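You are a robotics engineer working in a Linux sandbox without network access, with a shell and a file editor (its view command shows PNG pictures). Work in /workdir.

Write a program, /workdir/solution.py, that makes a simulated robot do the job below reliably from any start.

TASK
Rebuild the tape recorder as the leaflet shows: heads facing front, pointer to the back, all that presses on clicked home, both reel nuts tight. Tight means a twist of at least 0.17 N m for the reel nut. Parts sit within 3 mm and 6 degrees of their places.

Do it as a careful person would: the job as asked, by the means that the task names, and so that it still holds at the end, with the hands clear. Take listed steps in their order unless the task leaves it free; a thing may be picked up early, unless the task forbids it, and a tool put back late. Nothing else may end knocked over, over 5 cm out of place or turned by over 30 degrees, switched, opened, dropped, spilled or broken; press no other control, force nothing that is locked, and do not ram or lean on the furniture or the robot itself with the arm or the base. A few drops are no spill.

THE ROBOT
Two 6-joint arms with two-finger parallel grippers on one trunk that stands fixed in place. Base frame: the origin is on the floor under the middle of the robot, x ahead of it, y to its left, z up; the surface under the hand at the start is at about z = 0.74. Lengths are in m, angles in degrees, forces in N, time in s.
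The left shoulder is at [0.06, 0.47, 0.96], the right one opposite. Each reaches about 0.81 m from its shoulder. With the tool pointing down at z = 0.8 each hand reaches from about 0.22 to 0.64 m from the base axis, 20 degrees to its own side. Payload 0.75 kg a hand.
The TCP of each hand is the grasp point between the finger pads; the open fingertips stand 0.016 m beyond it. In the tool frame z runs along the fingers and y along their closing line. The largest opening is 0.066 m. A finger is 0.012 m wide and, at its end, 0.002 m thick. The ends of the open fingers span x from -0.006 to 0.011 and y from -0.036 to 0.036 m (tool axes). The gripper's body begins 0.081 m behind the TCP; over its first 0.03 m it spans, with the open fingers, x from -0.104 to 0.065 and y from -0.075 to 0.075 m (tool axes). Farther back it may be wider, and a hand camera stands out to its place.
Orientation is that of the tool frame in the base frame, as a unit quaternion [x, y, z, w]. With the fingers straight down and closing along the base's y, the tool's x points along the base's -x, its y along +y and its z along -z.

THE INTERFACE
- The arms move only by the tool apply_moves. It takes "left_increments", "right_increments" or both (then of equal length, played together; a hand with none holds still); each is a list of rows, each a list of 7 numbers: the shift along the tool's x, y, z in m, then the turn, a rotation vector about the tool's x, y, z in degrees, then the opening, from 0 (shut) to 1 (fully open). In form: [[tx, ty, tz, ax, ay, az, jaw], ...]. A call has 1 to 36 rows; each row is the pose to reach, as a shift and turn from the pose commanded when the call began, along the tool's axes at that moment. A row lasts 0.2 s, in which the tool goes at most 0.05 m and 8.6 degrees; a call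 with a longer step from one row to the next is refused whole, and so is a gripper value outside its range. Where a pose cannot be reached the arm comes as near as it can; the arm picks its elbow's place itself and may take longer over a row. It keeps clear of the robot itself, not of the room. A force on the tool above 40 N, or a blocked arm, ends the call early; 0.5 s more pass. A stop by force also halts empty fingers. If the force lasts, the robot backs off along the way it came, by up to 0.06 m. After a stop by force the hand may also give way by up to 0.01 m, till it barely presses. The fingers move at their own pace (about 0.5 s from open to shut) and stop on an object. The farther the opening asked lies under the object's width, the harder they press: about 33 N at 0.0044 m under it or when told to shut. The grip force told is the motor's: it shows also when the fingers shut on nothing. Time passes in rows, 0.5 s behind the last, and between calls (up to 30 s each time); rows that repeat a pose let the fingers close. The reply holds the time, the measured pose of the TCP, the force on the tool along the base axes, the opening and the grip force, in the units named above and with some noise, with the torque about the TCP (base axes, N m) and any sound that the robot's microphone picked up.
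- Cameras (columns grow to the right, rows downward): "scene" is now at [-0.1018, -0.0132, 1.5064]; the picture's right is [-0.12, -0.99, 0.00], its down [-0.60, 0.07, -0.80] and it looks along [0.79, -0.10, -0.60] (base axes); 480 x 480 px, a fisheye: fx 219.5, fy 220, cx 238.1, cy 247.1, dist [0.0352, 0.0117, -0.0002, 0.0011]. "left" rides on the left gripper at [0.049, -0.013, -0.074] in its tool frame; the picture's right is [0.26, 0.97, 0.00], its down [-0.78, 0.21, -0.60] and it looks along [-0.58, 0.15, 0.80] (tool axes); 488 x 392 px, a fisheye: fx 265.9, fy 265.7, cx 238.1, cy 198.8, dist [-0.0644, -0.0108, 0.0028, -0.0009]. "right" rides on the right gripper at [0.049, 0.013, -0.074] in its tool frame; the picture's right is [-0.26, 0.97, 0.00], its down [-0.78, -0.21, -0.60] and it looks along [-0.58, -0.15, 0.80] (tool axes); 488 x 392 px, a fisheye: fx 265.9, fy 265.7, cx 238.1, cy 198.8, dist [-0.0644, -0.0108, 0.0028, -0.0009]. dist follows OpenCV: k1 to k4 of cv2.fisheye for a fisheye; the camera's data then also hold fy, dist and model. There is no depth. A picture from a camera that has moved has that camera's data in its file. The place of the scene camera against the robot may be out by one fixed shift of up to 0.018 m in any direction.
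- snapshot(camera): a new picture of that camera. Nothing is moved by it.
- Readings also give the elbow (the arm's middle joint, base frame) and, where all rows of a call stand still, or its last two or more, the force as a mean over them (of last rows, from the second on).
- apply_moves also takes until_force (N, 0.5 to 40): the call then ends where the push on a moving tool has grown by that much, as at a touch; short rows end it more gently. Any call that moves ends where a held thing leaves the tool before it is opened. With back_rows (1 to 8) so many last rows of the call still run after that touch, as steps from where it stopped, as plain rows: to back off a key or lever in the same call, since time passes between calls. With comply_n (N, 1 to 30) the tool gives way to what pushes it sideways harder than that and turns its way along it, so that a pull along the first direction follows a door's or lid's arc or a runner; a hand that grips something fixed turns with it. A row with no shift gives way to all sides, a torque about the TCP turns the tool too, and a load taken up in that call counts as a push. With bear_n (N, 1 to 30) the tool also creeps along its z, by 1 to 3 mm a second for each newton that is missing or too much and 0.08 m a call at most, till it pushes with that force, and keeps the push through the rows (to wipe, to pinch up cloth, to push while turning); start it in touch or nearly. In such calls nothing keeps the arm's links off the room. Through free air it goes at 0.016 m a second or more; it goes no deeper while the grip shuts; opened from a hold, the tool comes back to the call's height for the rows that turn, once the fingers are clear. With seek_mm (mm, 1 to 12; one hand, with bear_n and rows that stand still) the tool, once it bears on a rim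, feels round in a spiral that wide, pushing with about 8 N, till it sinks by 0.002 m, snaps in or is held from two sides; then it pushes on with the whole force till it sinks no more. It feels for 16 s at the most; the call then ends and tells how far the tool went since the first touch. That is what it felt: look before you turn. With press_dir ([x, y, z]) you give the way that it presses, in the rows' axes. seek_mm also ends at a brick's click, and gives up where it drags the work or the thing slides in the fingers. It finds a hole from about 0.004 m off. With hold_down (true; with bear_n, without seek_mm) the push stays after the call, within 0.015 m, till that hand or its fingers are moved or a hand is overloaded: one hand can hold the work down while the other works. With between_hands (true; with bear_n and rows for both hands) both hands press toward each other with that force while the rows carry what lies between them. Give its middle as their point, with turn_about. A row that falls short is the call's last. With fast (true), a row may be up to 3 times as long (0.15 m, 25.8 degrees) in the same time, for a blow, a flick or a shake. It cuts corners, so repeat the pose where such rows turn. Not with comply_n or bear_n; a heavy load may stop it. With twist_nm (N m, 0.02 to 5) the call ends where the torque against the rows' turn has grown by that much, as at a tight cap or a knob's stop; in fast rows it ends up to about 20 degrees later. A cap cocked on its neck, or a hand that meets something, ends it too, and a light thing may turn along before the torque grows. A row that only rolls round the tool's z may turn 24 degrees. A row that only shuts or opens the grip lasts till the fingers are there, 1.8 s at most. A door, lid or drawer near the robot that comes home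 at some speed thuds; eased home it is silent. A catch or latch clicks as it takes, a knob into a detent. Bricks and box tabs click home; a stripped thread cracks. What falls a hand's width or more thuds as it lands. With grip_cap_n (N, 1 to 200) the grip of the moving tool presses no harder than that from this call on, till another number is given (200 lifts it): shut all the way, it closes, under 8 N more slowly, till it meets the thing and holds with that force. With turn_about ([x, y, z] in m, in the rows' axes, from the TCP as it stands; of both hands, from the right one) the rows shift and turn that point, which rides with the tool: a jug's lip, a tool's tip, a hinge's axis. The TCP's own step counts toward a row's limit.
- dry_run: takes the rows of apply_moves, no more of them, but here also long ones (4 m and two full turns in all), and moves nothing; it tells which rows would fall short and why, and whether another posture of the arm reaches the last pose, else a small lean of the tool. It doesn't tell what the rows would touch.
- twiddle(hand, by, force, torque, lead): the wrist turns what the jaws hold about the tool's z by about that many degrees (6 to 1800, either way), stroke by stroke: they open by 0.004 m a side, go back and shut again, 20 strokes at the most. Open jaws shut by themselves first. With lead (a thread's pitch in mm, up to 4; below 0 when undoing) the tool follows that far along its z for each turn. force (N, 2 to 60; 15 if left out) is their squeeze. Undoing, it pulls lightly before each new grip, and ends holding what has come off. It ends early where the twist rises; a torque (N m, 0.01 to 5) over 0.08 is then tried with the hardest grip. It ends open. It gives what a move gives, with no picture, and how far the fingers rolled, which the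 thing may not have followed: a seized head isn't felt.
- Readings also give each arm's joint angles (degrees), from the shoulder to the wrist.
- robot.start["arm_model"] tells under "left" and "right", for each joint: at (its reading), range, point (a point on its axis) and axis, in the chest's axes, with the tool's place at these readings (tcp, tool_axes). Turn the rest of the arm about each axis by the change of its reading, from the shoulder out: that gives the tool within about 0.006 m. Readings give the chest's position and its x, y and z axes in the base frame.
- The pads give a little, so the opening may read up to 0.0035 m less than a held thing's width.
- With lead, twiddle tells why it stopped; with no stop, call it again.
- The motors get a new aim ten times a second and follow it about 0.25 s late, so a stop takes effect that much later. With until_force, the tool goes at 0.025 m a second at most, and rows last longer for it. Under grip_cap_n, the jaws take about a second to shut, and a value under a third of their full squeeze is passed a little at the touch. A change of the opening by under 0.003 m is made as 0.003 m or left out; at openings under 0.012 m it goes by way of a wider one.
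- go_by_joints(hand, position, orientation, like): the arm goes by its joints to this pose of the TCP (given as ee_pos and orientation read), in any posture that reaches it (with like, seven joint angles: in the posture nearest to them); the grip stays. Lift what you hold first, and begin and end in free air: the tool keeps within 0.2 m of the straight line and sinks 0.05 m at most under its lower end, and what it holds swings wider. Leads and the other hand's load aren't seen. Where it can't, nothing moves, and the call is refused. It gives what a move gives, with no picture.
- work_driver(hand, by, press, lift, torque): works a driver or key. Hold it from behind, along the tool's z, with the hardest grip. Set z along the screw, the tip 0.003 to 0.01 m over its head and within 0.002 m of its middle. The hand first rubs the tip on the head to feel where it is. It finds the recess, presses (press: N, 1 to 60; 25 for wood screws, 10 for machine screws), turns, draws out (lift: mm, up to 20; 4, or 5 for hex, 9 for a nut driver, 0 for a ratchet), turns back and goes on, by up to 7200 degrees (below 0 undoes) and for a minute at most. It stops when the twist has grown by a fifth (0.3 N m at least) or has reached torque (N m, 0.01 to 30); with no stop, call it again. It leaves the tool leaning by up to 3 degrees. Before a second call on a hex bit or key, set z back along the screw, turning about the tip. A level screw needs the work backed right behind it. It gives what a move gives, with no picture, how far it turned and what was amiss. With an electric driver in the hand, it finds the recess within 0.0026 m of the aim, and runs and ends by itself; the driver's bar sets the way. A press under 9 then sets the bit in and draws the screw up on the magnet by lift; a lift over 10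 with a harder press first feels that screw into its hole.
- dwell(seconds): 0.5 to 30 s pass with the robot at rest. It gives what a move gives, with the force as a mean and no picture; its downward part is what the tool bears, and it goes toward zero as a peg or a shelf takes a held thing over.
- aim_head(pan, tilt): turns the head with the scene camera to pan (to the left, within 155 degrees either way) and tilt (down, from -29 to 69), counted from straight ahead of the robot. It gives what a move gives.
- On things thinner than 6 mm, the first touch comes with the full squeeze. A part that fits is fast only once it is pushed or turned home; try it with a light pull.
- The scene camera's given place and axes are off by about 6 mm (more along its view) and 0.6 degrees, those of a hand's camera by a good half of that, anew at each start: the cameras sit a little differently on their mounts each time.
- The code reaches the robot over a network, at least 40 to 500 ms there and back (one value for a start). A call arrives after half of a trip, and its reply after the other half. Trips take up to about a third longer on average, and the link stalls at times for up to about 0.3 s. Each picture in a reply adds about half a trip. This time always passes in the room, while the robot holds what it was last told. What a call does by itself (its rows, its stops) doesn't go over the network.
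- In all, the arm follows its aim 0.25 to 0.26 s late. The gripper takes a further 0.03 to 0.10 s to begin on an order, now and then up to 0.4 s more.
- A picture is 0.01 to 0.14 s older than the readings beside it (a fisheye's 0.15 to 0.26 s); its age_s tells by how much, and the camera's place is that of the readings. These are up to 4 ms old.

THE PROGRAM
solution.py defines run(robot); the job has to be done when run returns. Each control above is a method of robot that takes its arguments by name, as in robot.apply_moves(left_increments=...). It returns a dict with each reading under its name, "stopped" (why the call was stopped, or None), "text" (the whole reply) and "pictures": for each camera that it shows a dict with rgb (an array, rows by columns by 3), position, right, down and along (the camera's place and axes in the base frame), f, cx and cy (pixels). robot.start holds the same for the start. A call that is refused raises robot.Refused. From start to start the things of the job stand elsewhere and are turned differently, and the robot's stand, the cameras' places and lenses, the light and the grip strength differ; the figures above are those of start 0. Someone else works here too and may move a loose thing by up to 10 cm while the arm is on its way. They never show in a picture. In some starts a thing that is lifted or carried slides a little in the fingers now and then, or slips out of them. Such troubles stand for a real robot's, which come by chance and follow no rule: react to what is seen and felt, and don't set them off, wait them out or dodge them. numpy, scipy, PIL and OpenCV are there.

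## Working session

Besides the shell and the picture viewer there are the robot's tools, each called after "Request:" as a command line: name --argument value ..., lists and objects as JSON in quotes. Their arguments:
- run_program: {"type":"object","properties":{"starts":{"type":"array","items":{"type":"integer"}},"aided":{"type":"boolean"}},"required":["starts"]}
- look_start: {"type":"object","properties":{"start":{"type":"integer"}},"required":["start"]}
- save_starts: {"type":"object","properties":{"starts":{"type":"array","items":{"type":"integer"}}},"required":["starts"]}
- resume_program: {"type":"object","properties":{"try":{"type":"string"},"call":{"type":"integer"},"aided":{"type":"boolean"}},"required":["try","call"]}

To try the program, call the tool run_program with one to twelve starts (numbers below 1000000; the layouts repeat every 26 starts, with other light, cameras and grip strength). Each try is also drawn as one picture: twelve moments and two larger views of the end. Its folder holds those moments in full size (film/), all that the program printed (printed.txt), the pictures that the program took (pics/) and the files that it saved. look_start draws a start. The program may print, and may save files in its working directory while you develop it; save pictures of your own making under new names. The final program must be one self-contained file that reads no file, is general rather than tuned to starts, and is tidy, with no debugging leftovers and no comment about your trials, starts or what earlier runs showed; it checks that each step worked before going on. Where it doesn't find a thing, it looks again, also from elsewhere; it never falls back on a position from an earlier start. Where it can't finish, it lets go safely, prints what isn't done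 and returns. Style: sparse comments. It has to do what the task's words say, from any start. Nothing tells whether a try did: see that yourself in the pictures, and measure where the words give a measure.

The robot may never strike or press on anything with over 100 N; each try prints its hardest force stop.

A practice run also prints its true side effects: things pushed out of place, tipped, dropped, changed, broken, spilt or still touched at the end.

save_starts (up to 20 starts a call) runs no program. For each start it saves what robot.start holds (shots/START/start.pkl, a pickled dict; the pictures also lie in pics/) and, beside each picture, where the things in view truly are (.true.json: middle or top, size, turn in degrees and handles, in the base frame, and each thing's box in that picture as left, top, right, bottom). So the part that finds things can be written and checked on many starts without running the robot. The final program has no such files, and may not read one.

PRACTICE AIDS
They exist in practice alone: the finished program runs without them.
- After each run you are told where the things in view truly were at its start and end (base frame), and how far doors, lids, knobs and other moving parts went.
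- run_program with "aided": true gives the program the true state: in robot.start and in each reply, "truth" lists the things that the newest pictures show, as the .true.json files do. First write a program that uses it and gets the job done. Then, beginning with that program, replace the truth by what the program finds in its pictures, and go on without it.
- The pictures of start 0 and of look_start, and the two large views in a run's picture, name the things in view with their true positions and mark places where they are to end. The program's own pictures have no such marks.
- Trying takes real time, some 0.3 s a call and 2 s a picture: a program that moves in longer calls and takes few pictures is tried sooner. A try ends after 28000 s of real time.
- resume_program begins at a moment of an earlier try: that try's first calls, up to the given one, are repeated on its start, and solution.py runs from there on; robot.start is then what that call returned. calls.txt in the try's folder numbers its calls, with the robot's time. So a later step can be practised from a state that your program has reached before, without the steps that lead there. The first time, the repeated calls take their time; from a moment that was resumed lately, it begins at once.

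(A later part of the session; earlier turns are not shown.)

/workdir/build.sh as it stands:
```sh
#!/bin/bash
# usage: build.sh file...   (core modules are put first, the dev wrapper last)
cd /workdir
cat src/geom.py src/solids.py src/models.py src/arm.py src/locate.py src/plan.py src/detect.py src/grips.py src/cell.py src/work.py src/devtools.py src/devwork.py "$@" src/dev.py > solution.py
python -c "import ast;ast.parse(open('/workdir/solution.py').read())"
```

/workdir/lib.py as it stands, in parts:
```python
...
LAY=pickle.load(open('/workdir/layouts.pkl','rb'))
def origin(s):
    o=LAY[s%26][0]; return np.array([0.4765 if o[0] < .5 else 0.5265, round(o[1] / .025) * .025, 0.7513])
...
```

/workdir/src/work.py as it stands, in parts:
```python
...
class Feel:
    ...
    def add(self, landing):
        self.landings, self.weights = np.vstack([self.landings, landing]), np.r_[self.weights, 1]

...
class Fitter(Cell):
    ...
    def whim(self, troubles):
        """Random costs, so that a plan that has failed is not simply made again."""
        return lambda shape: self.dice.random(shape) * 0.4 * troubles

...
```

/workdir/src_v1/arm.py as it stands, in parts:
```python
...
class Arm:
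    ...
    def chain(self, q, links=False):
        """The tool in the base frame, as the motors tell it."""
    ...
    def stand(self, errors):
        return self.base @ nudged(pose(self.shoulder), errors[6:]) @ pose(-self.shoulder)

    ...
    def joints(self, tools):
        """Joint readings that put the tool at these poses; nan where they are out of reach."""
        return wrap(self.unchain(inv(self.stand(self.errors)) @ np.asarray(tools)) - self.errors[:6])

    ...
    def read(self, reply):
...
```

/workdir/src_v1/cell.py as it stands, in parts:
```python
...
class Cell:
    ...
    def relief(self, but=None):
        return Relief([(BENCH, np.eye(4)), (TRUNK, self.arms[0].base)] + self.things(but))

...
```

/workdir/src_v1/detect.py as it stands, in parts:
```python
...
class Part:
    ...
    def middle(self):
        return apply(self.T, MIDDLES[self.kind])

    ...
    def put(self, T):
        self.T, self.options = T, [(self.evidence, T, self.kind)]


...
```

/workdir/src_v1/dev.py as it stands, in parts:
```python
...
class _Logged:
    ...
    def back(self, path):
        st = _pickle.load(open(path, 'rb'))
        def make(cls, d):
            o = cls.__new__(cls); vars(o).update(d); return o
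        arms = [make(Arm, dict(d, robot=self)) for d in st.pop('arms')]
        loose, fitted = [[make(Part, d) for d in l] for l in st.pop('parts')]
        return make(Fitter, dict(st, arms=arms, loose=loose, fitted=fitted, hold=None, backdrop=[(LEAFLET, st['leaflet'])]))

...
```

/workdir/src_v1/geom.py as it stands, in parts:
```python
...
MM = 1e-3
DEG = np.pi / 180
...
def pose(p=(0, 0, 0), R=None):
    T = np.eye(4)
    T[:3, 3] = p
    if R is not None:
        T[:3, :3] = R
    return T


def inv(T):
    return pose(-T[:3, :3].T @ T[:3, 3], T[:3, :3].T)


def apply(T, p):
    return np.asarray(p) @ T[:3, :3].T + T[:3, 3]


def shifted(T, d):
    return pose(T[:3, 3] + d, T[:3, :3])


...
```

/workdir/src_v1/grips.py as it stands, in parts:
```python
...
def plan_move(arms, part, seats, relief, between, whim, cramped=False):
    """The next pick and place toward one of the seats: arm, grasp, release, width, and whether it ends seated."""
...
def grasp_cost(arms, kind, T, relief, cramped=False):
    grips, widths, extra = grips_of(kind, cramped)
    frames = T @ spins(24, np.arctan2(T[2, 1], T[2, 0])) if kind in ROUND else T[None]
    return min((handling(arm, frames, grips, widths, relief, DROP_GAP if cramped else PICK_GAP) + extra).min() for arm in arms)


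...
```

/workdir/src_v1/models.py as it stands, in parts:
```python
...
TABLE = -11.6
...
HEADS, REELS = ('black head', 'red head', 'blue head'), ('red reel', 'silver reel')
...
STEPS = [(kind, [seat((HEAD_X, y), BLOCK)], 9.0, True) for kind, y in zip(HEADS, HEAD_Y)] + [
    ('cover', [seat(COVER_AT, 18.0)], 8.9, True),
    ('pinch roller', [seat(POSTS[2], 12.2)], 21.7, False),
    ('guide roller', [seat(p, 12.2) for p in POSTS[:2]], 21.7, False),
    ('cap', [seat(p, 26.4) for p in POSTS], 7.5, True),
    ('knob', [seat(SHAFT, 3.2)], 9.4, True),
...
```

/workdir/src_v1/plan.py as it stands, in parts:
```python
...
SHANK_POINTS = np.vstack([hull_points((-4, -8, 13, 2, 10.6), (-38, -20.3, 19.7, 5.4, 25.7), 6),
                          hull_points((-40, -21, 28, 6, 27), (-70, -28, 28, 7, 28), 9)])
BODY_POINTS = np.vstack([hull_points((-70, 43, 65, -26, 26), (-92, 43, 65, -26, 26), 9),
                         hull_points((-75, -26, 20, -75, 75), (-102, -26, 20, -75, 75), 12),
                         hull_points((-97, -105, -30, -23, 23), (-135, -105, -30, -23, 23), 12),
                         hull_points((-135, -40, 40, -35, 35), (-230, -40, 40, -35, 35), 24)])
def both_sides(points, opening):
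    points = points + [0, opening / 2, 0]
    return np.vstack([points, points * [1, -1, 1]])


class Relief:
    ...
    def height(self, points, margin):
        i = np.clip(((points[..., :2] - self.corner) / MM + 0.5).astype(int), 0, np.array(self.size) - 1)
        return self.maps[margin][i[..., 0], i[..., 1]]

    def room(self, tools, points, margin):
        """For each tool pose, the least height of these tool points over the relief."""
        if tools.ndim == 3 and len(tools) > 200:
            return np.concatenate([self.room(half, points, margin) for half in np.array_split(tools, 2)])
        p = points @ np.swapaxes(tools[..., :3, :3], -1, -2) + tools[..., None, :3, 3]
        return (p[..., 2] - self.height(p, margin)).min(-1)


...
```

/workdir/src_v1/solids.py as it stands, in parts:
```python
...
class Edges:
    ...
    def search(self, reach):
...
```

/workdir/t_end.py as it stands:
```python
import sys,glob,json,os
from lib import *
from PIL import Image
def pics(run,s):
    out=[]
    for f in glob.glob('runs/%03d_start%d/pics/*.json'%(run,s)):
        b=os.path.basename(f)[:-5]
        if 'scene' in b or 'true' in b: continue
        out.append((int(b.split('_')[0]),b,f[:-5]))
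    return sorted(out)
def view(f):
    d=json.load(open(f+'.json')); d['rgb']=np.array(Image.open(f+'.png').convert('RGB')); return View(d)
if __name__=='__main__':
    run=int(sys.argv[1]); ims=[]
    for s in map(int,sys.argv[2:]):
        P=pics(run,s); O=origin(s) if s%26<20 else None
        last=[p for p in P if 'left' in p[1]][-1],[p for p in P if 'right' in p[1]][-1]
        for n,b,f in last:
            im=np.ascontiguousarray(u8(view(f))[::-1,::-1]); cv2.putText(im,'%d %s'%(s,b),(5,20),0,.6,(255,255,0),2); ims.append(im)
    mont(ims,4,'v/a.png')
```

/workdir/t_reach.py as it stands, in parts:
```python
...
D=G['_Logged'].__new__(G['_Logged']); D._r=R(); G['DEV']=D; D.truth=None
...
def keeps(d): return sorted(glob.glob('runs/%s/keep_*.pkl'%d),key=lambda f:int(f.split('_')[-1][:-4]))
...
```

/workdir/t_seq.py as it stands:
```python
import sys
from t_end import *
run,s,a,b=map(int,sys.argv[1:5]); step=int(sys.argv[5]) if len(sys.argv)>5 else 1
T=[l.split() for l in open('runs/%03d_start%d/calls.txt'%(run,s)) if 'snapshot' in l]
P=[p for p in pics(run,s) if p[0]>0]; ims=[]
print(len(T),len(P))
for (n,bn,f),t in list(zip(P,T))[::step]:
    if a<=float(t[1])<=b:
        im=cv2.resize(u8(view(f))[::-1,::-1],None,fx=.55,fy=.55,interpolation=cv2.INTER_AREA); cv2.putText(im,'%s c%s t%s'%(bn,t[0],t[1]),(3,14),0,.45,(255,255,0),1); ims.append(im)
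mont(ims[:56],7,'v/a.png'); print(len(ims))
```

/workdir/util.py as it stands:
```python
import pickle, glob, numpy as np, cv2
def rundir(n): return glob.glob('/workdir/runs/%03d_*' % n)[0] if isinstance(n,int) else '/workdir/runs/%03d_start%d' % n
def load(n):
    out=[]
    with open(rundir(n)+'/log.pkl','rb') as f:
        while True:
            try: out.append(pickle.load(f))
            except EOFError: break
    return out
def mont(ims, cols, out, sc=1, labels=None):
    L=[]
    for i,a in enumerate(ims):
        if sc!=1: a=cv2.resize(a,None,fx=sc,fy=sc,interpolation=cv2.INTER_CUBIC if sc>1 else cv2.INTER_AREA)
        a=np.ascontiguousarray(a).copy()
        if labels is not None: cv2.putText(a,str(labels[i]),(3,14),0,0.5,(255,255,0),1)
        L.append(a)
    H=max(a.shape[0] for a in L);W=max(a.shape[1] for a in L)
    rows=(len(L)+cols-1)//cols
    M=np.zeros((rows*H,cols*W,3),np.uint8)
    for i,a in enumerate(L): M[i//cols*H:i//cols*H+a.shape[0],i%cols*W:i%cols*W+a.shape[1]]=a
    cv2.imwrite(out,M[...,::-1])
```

View /workdir/v/a.png

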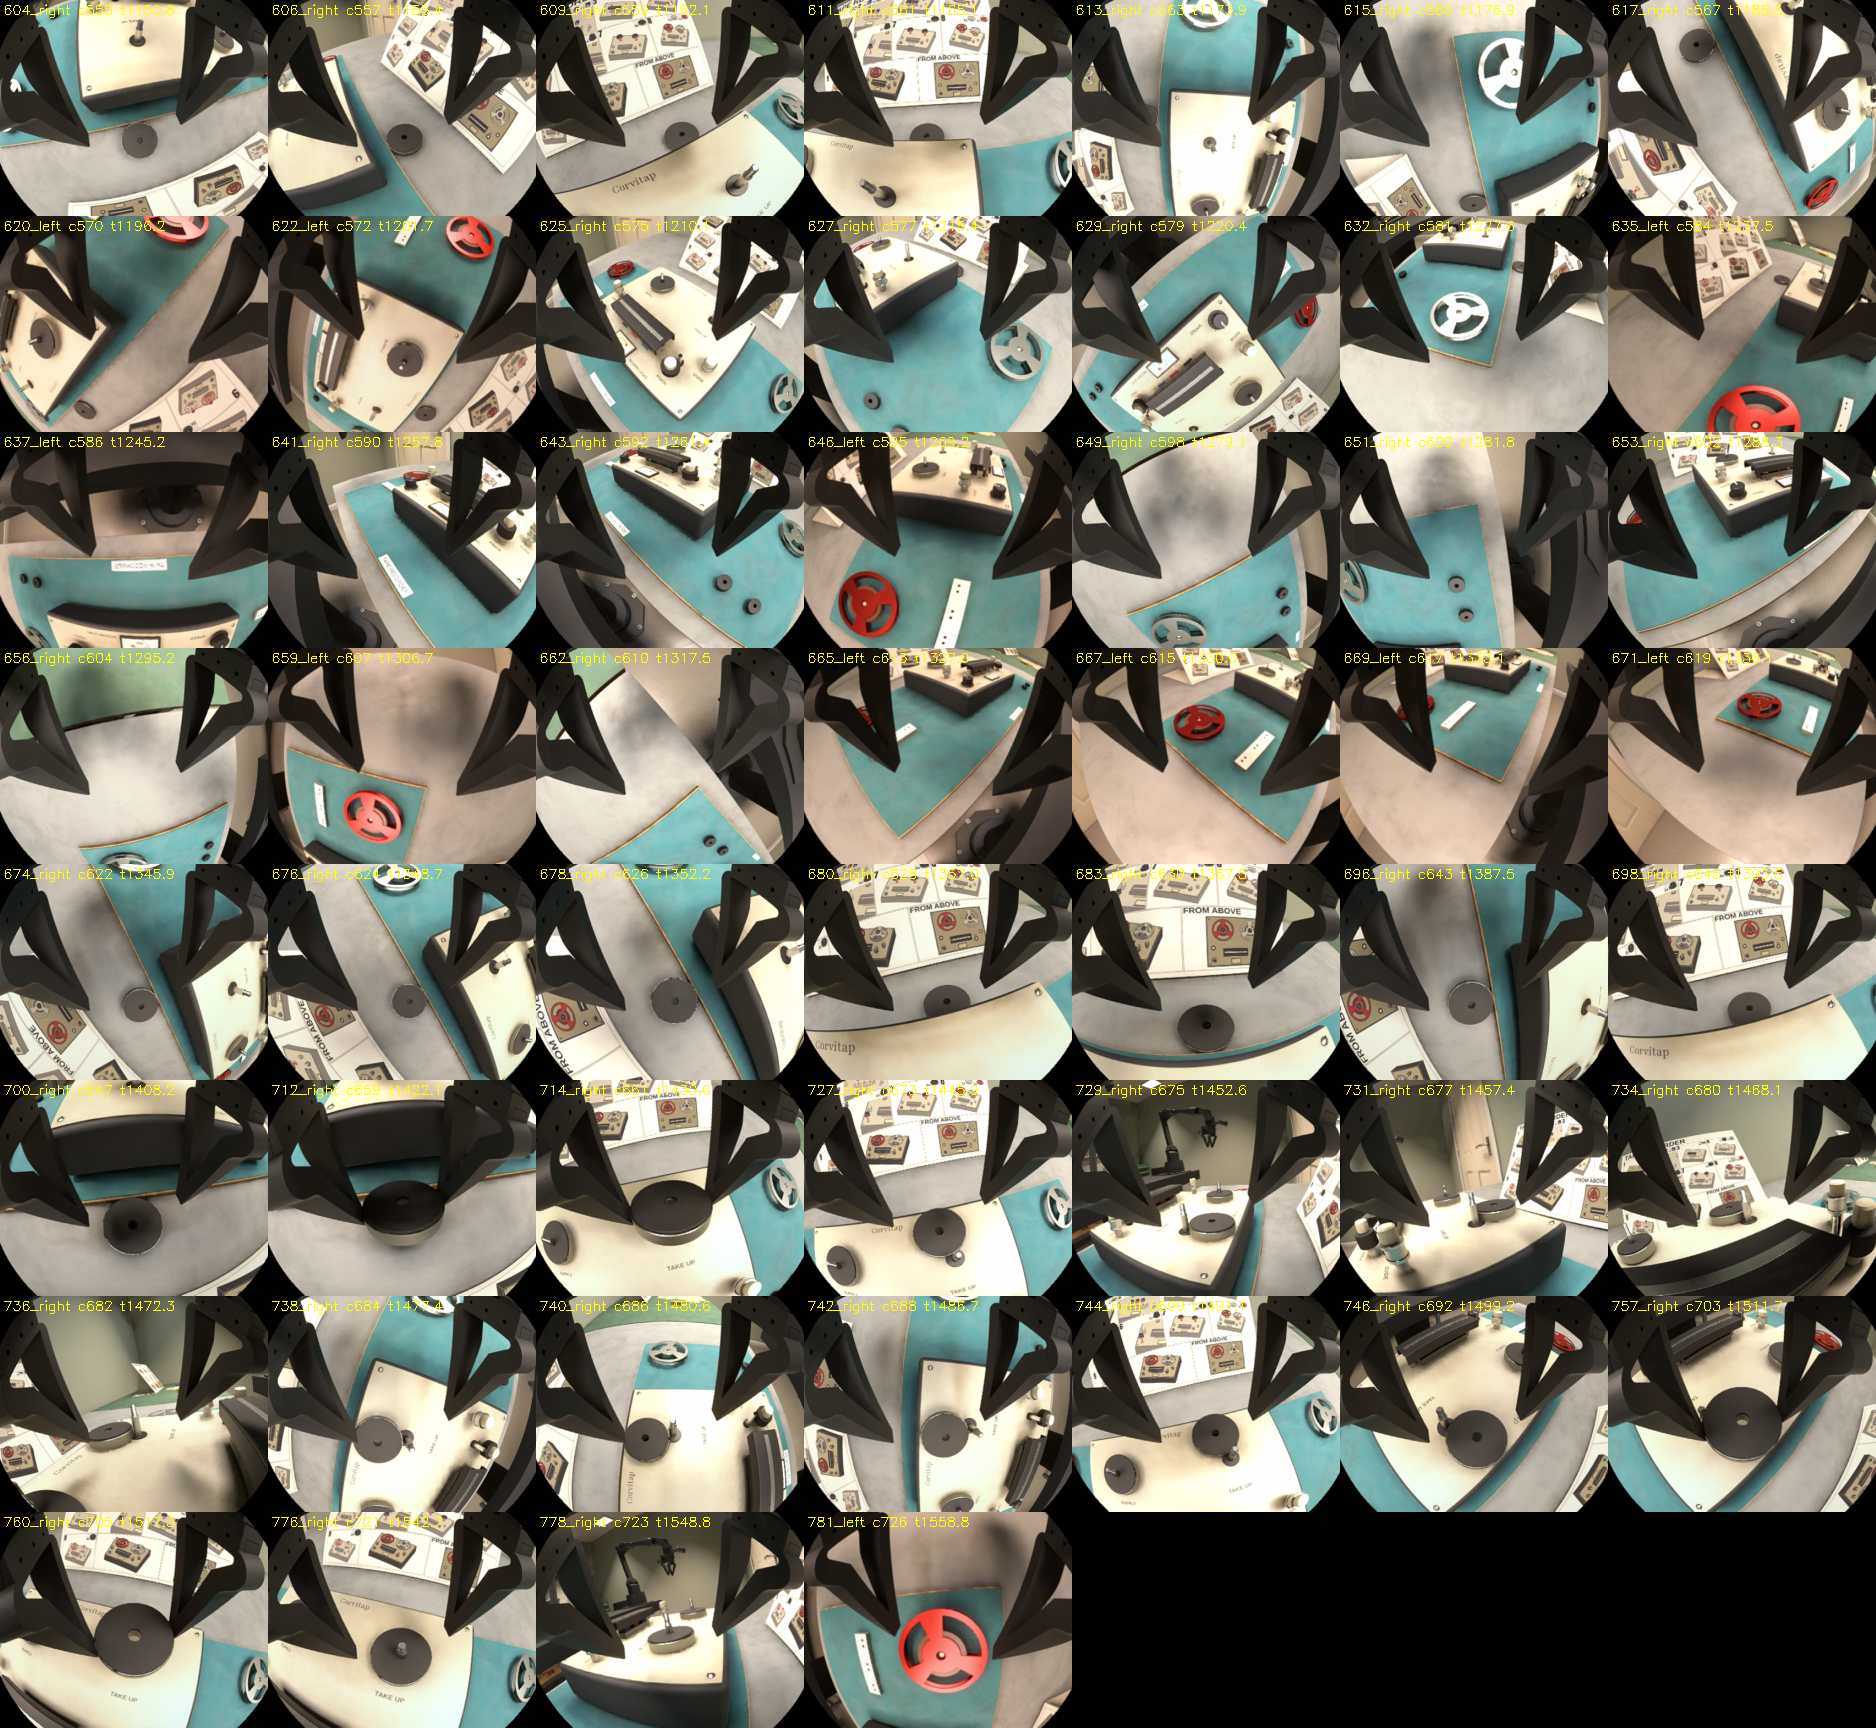

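```bash
cd /workdir; cat t_reach.py; cat exp/rake.py; python - <<'EOF'
from lib import *
for s in range(20):
    O=origin(s); print(s,O[:2],[(t['name'][:12],((np.array(t['centre'])-O)/MM).round().astype(int).tolist()) for t in LAY[s][1] if (np.array(t['centre'])-O)[0]>.11 and abs((np.array(t['centre'])-O)[1])<.26])
EOF
python t_seq.py 20 20 1020 1150
```

```text
import sys,glob
G={}; exec(open('/workdir/solution.py').read(),G); globals().update(G)
class R: pass
D=G['_Logged'].__new__(G['_Logged']); D._r=R(); G['DEV']=D; D.truth=None
np.set_printoptions(precision=1,suppress=True,linewidth=200)
def keeps(d): return sorted(glob.glob('runs/%s/keep_*.pkl'%d),key=lambda f:int(f.split('_')[-1][:-4]))
CASES={5:('016_start161','platform',(165.5,-65,1),52.2),8:('014_start138','cap',(171.2,-55.7,-6),14.7),10:('016_start166','pinch roller',(151,-131,1),26),15:('016_start171','knob',(167,101,-2),22)}
if __name__=='__main__':
  for lay,(d,kind,p,w) in CASES.items():
    cell=D.back(keeps(d)[0]); p=np.array(p)*MM
    cell.loose=[q for q in cell.loose if np.linalg.norm(q.middle-p)>.02]
    print('LAYOUT',lay,kind,'leaflet',cell.backdrop[0][1][:3,3]/MM,np.arctan2(*cell.backdrop[0][1][1::-1,0])/DEG)
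    relief=cell.relief()
    for arm in cell.arms:
        par=np.array([(h,lean,roll) for h in range(-180,180,5) for lean in range(-50,52,2) for roll in range(-30,31,6)])
        Rs=np.array([facing(h*DEG,l*DEG)@turn(X*r*DEG) for h,l,r in par])
        tools=np.tile(np.eye(4),(len(Rs),1,1)); tools[:,:3,:3]=Rs; tools[:,:3,3]=p+Z*.002-Rs@PAD
        q=arm.joints(tools); ok=((q>JOINT_LOW-np.array([0,0,6,0,0,0])*DEG)&(q<JOINT_HIGH+np.array([0,2,0,0,0,0])*DEG)).all(1)
        if not ok.any(): print(' ',arm.name,'none'); continue
        o=w*MM+.007; t=tools[ok]
        rows=np.c_[par[ok],q[ok][:,[1,2,4]]/DEG,relief.room(t,both_sides(SHANK_POINTS,o),0)/MM,relief.room(t,BODY_POINTS,0)/MM]
        print(' ',arm.name,ok.sum(),'least lean',np.degrees(np.arccos(-t[:,2,2])).min().round())
        for roll in (0,12,24):
            r=rows[np.abs(rows[:,2])==roll]
            if len(r): print(r[np.argsort(-r[:,6:].min(1))[:2]].round(1))


T_LIMIT = 700


def run(robot):
    global CELL
    CELL = cell = Fitter(robot)
    cell.survey()
    print('loose', len(cell.loose))
    kinds = [p.kind for p in cell.loose if p.kind != 'cover' and stranded(cell.arms, p, cell.relief(p))]
    print('STRANDED', kinds)
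    cell.fetch()
    DEV.keep(cell)
    print('AFTER', [(p.kind, p.middle / MM) for p in cell.loose if p.kind in kinds + ['cover']])
    for kind in kinds:
        part = max((p for p in cell.loose if p.kind == kind), key=lambda p: p.middle[0])
        cell.inspect(part)
        part = max((p for p in cell.loose if p.kind == kind), key=lambda p: p.middle[0])
        seats = [s for s in STEPS if s[0] == kind][0][1]
        arm, grasp, release, width, final, slack = plan_move(cell.arms, part, seats, cell.relief(), cell.between, cell.whim(0))
        cell.pick(part, arm, grasp, width, slack)
        cell.put_aside()
        print('PICKED', kind)
    cell.clear_off()
    print('END', 't', cell.arms[0].reply['t'])
0 [0.48 0.12] [('reel platfor', [126, 202, 6])]
1 [ 0.48 -0.03] [('guide roller', [132, -189, 7])]
2 [0.53 0.03] [('reel platfor', [127, 212, 6]), ('reel platfor', [180, -173, -5])]
3 [ 0.53 -0.03] [('reel platfor', [158, -205, 2])]
4 [ 0.53 -0.03] []
5 [ 0.53 -0.08] []
6 [0.53 0.03] []
7 [0.53 0.03] [('reel platfor', [124, 209, 6])]
8 [0.48 0.12] [('reel platfor', [130, -213, 6])]
9 [0.53 0.08] [('guide roller', [134, -173, 7])]
10 [0.53 0.03] []
11 [0.53 0.08] [('rubber pinch', [168, -215, -4])]
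12 [ 0.53 -0.08] []
13 [0.53 0.08] [('rubber pinch', [167, -204, -4])]
14 [0.53 0.03] []
15 [ 0.48 -0.03] [('guide roller', [161, -259, -4]), ('reel platfor', [126, -197, 6])]
16 [0.48 0.08] [('rubber pinch', [169, -255, -4]), ('reel platfor', [174, 216, -5])]
17 [0.48 0.08] [('roller cap', [172, -233, -6])]
18 [0.48 0.08] [('roller cap', [140, -175, 5])]
19 [ 0.48 -0.03] []
210 210
12
```

View /workdir/v/a.png

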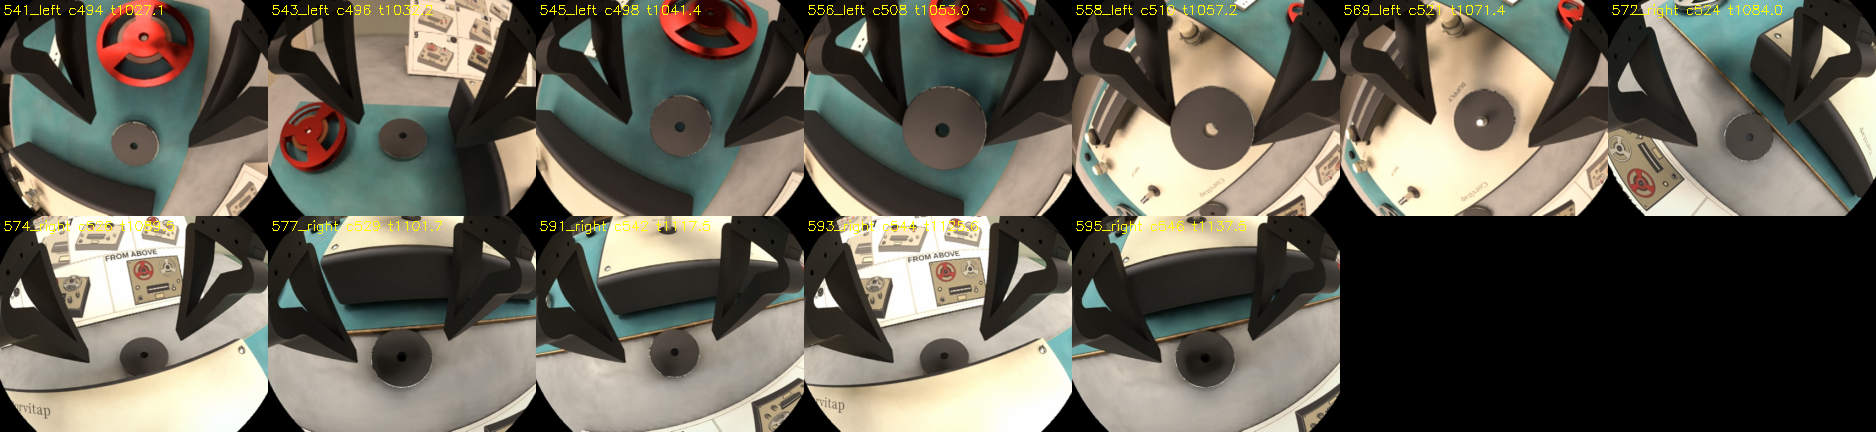

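```bash
cd /workdir; ./build.sh exp/rake.py; cat > t_20.py <<'EOF'
from t_reach import *
cell=D.back(keeps('018_start235')[0]); cell.blind_spots=[]
for a in cell.arms: a.base=pose([0,.1,0])@a.base
cell.between+=.1
print(cell.backdrop[0][1][:3,3]/MM, inv(cell.arms[0].stand(cell.arms[0].errors))[:3,3])
part=[p for p in cell.loose if p.kind=='platform'][0]
cell.loose=[p for p in cell.loose if p.middle[0]<.1 or p is part]
for xy in ((167.5,-86),(165.5,-65),(170,-120),(170,-150),(180,-173)):
    part.put(pose(np.array([*xy,TABLE])*MM)); relief=cell.relief(part)
    pushed=shifted(part.T,[.003,.005,0])
    print(xy,'cost',grasp_cost(cell.arms,'platform',part.T,relief),grasp_cost(cell.arms,'platform',part.T,relief,True),grasp_cost(cell.arms,'platform',pushed,relief,True))
    try: arm,grasp,rel,w,final,slack=plan_move(cell.arms,part,STEPS[8][1],cell.relief(),cell.between,cell.whim(0))
    except Trouble as e: print(e); continue
    print('  q',arm.joints(grasp)/DEG,'body',[relief.room(grasp,BODY_POINTS,m)/MM for m in range(3)],'shank',[relief.room(grasp,both_sides(SHANK_POINTS,w+slack),m)/MM for m in range(3)])
    P=apply(grasp,BODY_POINTS); k=(P[:,2]-relief.height(P,1)).argmin(); print('  ',BODY_POINTS[k]/MM,P[k]/MM)
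    q=arm.joints(grasp); e,w=[apply(arm.stand(arm.errors),p) for p in arm.chain(q+arm.errors[:6],True)]; print('  elbow',e/MM,'wrist',w/MM)
EOF
python t_20.py
```

```text
[235.   10.  -11.6] [ 0.5 -0.1  0.7]
(167.5, -86) cost inf 5.661583270542777 inf
   plan platform cost 8.2 right SEAT w 52 [171 -86  -4] hd 180 lean -14 -> [ 49 -66  77] hd -30 lean -14 cramped
  q [  26.1   63.6   43.6   -7.5   57.1 -151.8] body [np.float64(6.251745137607373), np.float64(-26.175193474130747), np.float64(-28.948254671657764)] shank [np.float64(21.12609421563502), np.float64(1.1008163272545612), np.float64(-12.482204409222645)]
   [-94.3 -23.  -97. ] [ 47.1 -63.   77. ]
  elbow [-145.9 -213.   287.9] wrist [111.5 -86.  200.6]
(165.5, -65) cost inf inf 7.199775028050695
no hand can take the platform to its place
(170, -120) cost 1.1030189650106523 1.1030189650106523 1.527294009303391
   plan platform cost 1.2 right SEAT w 52 [ 170 -120   -5] hd 180 lean -10 -> [ 52 -68  76] hd -15 lean -10 
  q [  22.4   63.8   42.4   -4.    62.1 -157.1] body [np.float64(16.741507193365535), np.float64(16.741507193365535), np.float64(9.793944689342359)] shank [np.float64(21.5982629448889), np.float64(21.5982629448889), np.float64(-2.559564267726966)]
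   [-105.  -23.  -97.] [ 43.2 -97.   84.7]
  elbow [-137.7 -230.4  286.8] wrist [ 128.7 -120.   204.1]
(170, -150) cost 0.6616723342125539 0.6616723342125539 0.791852163322975
   plan platform cost 0.8 right SEAT w 52 [ 170 -150   -5] hd 180 lean -10 -> [ 52 -68  76] hd -15 lean -10 
  q [  19.6   60.3   49.4   -3.7   58.4 -159.8] body [np.float64(16.741507193365535), np.float64(16.741507193365535), np.float64(9.793944689342359)] shank [np.float64(21.5982629448889), np.float64(21.5982629448889), np.float64(-2.559564267726966)]
   [-105.  -23.  -97.] [  43.2 -127.    84.7]
  elbow [-137.4 -245.5  304.4] wrist [ 128.7 -150.   204.1]
(180, -173) cost 0.3762836716036285 0.3762836716036285 0.45664029594339495
   plan platform cost 0.6 right SEAT w 52 [ 180 -173   -5] hd 14 lean +14 -> [ 52 -68  76] hd 29 lean +14 
  q [16.1 58.  54.5 -0.2 50.   0.3] body [np.float64(59.8444904574142), np.float64(26.707639822746152), np.float64(9.320974949542926)] shank [np.float64(21.15197612014527), np.float64(21.15197612014527), np.float64(-19.312537634226626)]
   [ 20.  75. -93.] [ 119.3 -111.6   93.7]
  elbow [-135.8 -263.7  315.9] wrist [ 130.7 -186.2  201.9]
```

```bash
cd /workdir; cat > t_21.py <<'EOF'
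from t_reach import *
import os
seen=set()
for d in sorted(glob.glob('runs/01[4-9]_start*'),reverse=True):
    s=int(d.split('start')[1]); K=keeps(d[5:])
    if s%26 in seen or not K or d[5:8]=='019': continue
    try: cell=D.back(K[0])
    except Exception as e: continue
    if len(cell.loose)<15: continue
    seen.add(s%26)
    for part in cell.loose:
        p=part.middle
        if p[0]>.1 and abs(p[1])<.27 and part.kind not in REELS:
            relief=cell.relief(part); sg=np.sign(p[1])
            c=[grasp_cost(cell.arms,part.kind,shifted(part.T,np.array([x,-y*sg,0])*MM),relief,True) for x,y in ((0,0),(3,5),(-3,5),(3,-3),(0,10))]
            print(s%26,d[5:],part.kind,(p/MM).round(),'tilt %.0f'%(part.tilt/DEG),np.array(c),flush=True)
print(sorted(seen))
EOF
timeout 560 python -u t_21.py
```

```text
18 018_start252 platform [105. 201.   6.] tilt 0 [0.1 0.1 0.1 0.1 0.1]
18 018_start252 cap [ 139. -175.    5.] tilt 0 [1.  1.2 1.  1.1 1.2]
17 018_start251 cap [ 171. -232.   -7.] tilt 0 [0.9 1.  0.9 0.9 1. ]
15 018_start249 platform [ 126. -197.    6.] tilt 0 [0.2 0.3 0.3 0.2 0.3]
15 018_start249 knob [168. 101.  -3.] tilt 0 [inf inf inf inf inf]
15 018_start249 guide roller [ 160. -259.   -5.] tilt 0 [0.3 0.3 0.3 0.3 0.3]
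13 018_start247 pinch roller [ 168. -204.   -5.] tilt 0 [5.9 inf 5.7 5.3 7.8]
10 018_start244 platform [108. 207.   6.] tilt 0 [0.3 0.4 0.4 0.4 0.4]
10 018_start244 pinch roller [ 150. -132.    1.] tilt 33 [inf inf inf inf inf]
9 018_start243 knob [165. 150.  -3.] tilt 0 [3.7 7.8 4.  3.1 4.8]
9 018_start243 guide roller [ 133. -174.    7.] tilt 0 [2.  3.  2.5 2.  2.9]
8 018_start242 platform [ 131. -213.    6.] tilt 0 [1.  1.1 1.  1.  1.1]
8 018_start242 cap [170. -57.  -7.] tilt 180 [inf inf inf inf inf]
5 018_start239 platform [165. -65.   2.] tilt 10 [inf inf inf inf inf]
3 018_start237 platform [ 157. -205.    2.] tilt 13 [1.3 1.6 1.3 1.4 1.5]
2 018_start236 platform [126. 213.   6.] tilt 0 [0.6 0.6 0.6 0.6 0.6]
2 018_start236 platform [ 180. -173.   -5.] tilt 0 [4.3 5.6 6.  4.  inf]
1 018_start235 guide roller [ 131. -189.    7.] tilt 0 [0.2 0.3 0.3 0.2 0.3]
0 018_start234 platform [126. 202.   6.] tilt 0 [0.  0.1 0.  0.  0.1]
16 016_start172 platform [174. 217.  -5.] tilt 0 [0.3 0.4 0.3 0.3 0.4]
16 016_start172 pinch roller [ 169. -254.   -5.] tilt 0 [0.7 0.8 0.7 0.8 0.8]
12 016_start168 cap [ 132. -226.    5.] tilt 0 [0.5 0.5 0.5 0.5 0.5]
11 016_start167 pinch roller [ 169. -215.   -5.] tilt 0 [5.7 inf 5.7 4.2 6.4]
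7 016_start163 platform [124. 209.   6.] tilt 0 [0.6 0.6 0.5 0.6 0.6]
7 016_start163 cap [ 131. -204.    5.] tilt 0 [0.9 1.  0.8 0.9 0.9]
[0, 1, 2, 3, 4, 5, 6, 7, 8, 9, 10, 11, 12, 13, 14, 15, 16, 17, 18, 19]
```

```bash
cd /workdir; grep -n -i "slipped" runs/01[3-9]_start*/out.txt | cut -c1-150; cat > t_slip.py <<'EOF'
import glob,re
from lib import *
for f in sorted(glob.glob('runs/01[4-9]_start*/out.txt')):
    if 'slipped' not in open(f).read(): continue
    run,s=int(f[5:8]),int(f.split('start')[1].split('/')[0]); O=origin(s); prev=None; kind=None
    for n,name,kw,res in load((run,s)):
        if name=='view' and kw['label']: kind=kw['label']
        if name=='apply_moves':
            if res['stopped'] and re.search('left|leav|slip',str(res['stopped'])) and 'tool' in str(res['stopped'])+' tool':
                h='left' if 'left_increments' in kw else 'right'
                print(run,s,n,kind,str(res['stopped'])[:60],'from',((np.array(prev[h+'_ee_pos'])-O)/MM).round(),'at',((np.array(res[h+'_ee_pos'])-O)/MM).round(),'dt %.1f'%(res['t']-prev['t']),len(kw[h+'_increments']))
            prev=res
EOF
timeout 500 python -u t_slip.py | cut -c1-220
```

```text
runs/014_start144/out.txt:455:Trying again: the part slipped out of the fingers.
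runs/014_start149/out.txt:523:Trying again: the part slipped out of the fingers.
runs/016_start160/out.txt:418:Trying again: the part slipped out of the fingers.
runs/016_start162/out.txt:463:Trying again: the part slipped out of the fingers.
runs/016_start166/out.txt:677:Trying again: the part slipped out of the fingers.
runs/016_start170/out.txt:445:Trying again: the part slipped out of the fingers.
runs/018_start239/out.txt:557:Trying again: the part slipped out of the fingers.
14 144 504 platform stopped in row 3 (left hand): the held thing left the tool;  from [ 70. 333.  33.] at [ 70. 333.  50.] dt 2.1 3
14 144 879 nut stopped in row 10 (left hand): the torque grew by the amount from [ 48.  71. 111.] at [ 55.  77. 121.] dt 5.1 15
14 144 886 nut stopped in row 3 (left hand): the torque grew by the amount  from [ 48.  71. 109.] at [ 49.  73. 111.] dt 1.5 15
14 144 892 nut stopped in row 4 (left hand): the torque grew by the amount  from [ 49.  71. 110.] at [ 49.  73. 113.] dt 1.9 15
14 149 567 silver reel stopped in row 7 (right hand): the held thing left the tool; from [  63. -323.   58.] at [  82. -205.  101.] dt 3.3 16
14 149 879 nut stopped in row 13 (left hand): the torque grew by the amount from [ 47.  61. 120.] at [ 50.  66. 117.] dt 5.7 16
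14 149 885 nut stopped in row 9 (left hand): the torque grew by the amount  from [ 48.  61. 119.] at [ 48.  64. 118.] dt 2.9 16
14 149 892 nut stopped in row 3 (left hand): the torque grew by the amount  from [ 47.  61. 121.] at [ 47.  61. 121.] dt 1.3 16
16 160 467 platform stopped in row 3 (left hand): the held thing left the tool;  from [ 71. 332.  47.] at [ 71. 332.  65.] dt 1.9 3
16 160 1300 nut stopped in row 10 (left hand): the torque grew by the amount from [ 49.  76. 111.] at [ 56.  78. 121.] dt 3.6 11
16 160 1307 nut stopped in row 5 (left hand): the torque grew by the amount  from [ 49.  76. 111.] at [ 49.  80. 114.] dt 1.8 11
16 160 1313 nut stopped in row 4 (left hand): the torque grew by the amount  from [ 49.  76. 110.] at [ 51.  79. 113.] dt 1.7 11
16 162 550 red reel stopped in row 3 (right hand): the held thing left the tool; from [  59. -326.   34.] at [  60. -326.   52.] dt 2.0 3
16 162 927 nut stopped in row 15 (left hand): the torque grew by the amount from [ 51.  67. 116.] at [ 51.  71. 113.] dt 4.4 15
16 162 934 nut stopped in row 3 (left hand): the torque grew by the amount  from [ 50.  67. 116.] at [ 50.  68. 116.] dt 1.2 15
16 162 941 nut stopped in row 3 (left hand): the torque grew by the amount  from [ 49.  67. 116.] at [ 49.  68. 116.] dt 1.2 15
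16 166 723 red reel stopped in row 1 (right hand): the held thing left the tool; from [  62. -329.   37.] at [  63. -330.   42.] dt 1.1 3
16 170 517 red reel stopped in row 3 (right hand): the held thing left the tool; from [  62. -328.   35.] at [  62. -328.   51.] dt 2.1 3
16 170 879 nut stopped in row 15 (left hand): the torque grew by the amount from [ 49.  71. 112.] at [ 58.  74. 125.] dt 6.9 15
16 170 886 nut stopped in row 3 (left hand): the torque grew by the amount  from [ 50.  71. 111.] at [ 50.  73. 113.] dt 1.7 15
16 170 892 nut stopped in row 5 (left hand): the torque grew by the amount  from [ 49.  71. 111.] at [ 51.  74. 115.] dt 2.0 15
18 239 612 platform stopped in row 14 (left hand): the held thing left the tool; from [ 91. 197.  37.] at [ 93. 164. 108.] dt 4.8 36
```

```bash
cd /workdir && cp final_v1.py solution.py && wc -l solution.py src/*.py && diff -rq src src_v1; ls; ls runs | tail -20; cat final.sh; cat build.sh
```

```text
  2307 solution.py
   239 src/arm.py
   206 src/cell.py
   482 src/detect.py
    69 src/dev.py
     7 src/devtools.py
    56 src/devwork.py
    80 src/geom.py
   223 src/grips.py
     6 src/head.py
    85 src/locate.py
    13 src/main.py
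   132 src/models.py
   119 src/plan.py
   231 src/solids.py
   529 src/work.py
  4784 total
a1.py
a2.py
ba.py
bodyrows.pkl
build.sh
cal_d.py
cal_d2.py
cal_d3.py
cal_f.py
cal_p.py
cal_p2.py
cal_p3.py
cam0.py
cases
deck.pkl
deck2.pkl
deck3.pkl
ds.pkl
ds.py
e.py
e10.py
e11.py
e12.py
e13.py
ed.py
exp
fake.py
fake2.py
feat.pkl
final.sh
final_v1.py
finger.pkl
found.pkl
hard13.txt
kb.py
kin0.py
knobs.pkl
layouts.pkl
leaf.pkl
lib.py
locs.pkl
mkcases.py
mkloc.py
mont.py
o1.txt
o2.txt
parts.pkl
pics
rid.sh
rsv.sh
runs
servo_data.py
shots
solution.py
src
src_ctx10
src_ctx11
src_ctx12
src_ctx13a
src_ctx5
src_ctx6
src_ctx7
src_ctx8
src_ctx9
src_v1
st1.pkl
st2.pkl
start0
t1.py
t_20.py
t_21.py
t_body.py
t_bs.py
t_cam.py
t_cap.py
t_case.py
t_cover.py
t_end.py
t_far.py
t_feat.py
t_feat2.py
t_heard.py
t_id.py
t_kn.py
t_knob.py
t_knob2.py
t_knob3.py
t_knob4.py
t_knob5.py
t_knob6.py
t_kp.py
t_kp2.py
t_lay.py
t_leaf.py
t_loc.py
t_loc2.py
t_loc3.py
t_loc4.py
t_loc5.py
t_log.py
t_near.py
t_p.py
t_p2.py
t_paint.py
t_plan.py
t_q.py
t_r2.py
t_rake0.py
t_rake1.py
t_reach.py
t_relax.py
t_seq.py
t_show.py
t_slip.py
t_st.py
t_st2.py
t_sv.py
t_tilt.py
t_tr.py
t_tr2.py
t_v.py
t_ver.py
util.py
v
018_start251
018_start252
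019_start260
019_start261
019_start264
019_start265
019_start269
019_start272
020_start20
020_start21
020_start22
020_start23
020_start24
020_start25
020_start290
020_start292
020_start293
020_start297
020_start298
020_start300
#!/bin/bash
cd /workdir
cat src/head.py src/geom.py src/solids.py src/models.py src/arm.py src/locate.py src/plan.py src/detect.py src/grips.py src/cell.py src/work.py src/main.py | grep -v '#D$' | python -c "
import sys,re
sys.stdout.write(re.sub(r'\n{4,}','\n\n\n',sys.stdin.read()))" > solution.py
python - <<'PY'
import ast,re,collections
s=open('/workdir/solution.py').read(); t=ast.parse(s)
loads=collections.Counter(n.id for n in ast.walk(t) if isinstance(n,ast.Name) and isinstance(n.ctx,ast.Load))
attrs=collections.Counter(n.attr for n in ast.walk(t) if isinstance(n,ast.Attribute) and isinstance(n.ctx,ast.Load))
for n in ast.walk(t):
    if isinstance(n,(ast.FunctionDef,ast.ClassDef)) and not loads[n.name] and not attrs[n.name] and n.name not in('run','__init__'): print('unused def',n.name)
    if isinstance(n,ast.Attribute) and isinstance(n.ctx,ast.Store) and not attrs[n.attr]: print('unused attr',n.attr)
    if isinstance(n,ast.FunctionDef):
        l={m.id for m in ast.walk(n) if isinstance(m,ast.Name) and isinstance(m.ctx,ast.Load)}
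        for v in {m.id for m in ast.walk(n) if isinstance(m,ast.Name) and isinstance(m.ctx,ast.Store)}|{a.arg for a in n.args.args}:
            if v not in l and v not in('_','self'): print('unused local',n.name,v)
for n in t.body:
    if isinstance(n,ast.Assign):
        for m in ast.walk(n):
            if isinstance(m,ast.Name) and isinstance(m.ctx,ast.Store) and not loads[m.id]: print('unused global',m.id)
import builtins,symtable
g={}; exec(s,g)
def walk(tb):
    for sy in tb.get_symbols():
        if sy.is_global() and sy.is_referenced() and sy.get_name() not in g and not hasattr(builtins,sy.get_name()): print('UNDEFINED',tb.get_name(),sy.get_name())
    for c in tb.get_children(): walk(c)
walk(symtable.symtable(s,'s','exec'))
print(len(s.splitlines()),'lines; longest',max(map(len,s.splitlines())), sum(len(l)>130 for l in s.splitlines()))
PY
#!/bin/bash
# usage: build.sh file...   (core modules are put first, the dev wrapper last)
cd /workdir
cat src/geom.py src/solids.py src/models.py src/arm.py src/locate.py src/plan.py src/detect.py src/grips.py src/cell.py src/work.py src/devtools.py src/devwork.py "$@" src/dev.py > solution.py
python -c "import ast;ast.parse(open('/workdir/solution.py').read())"
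```

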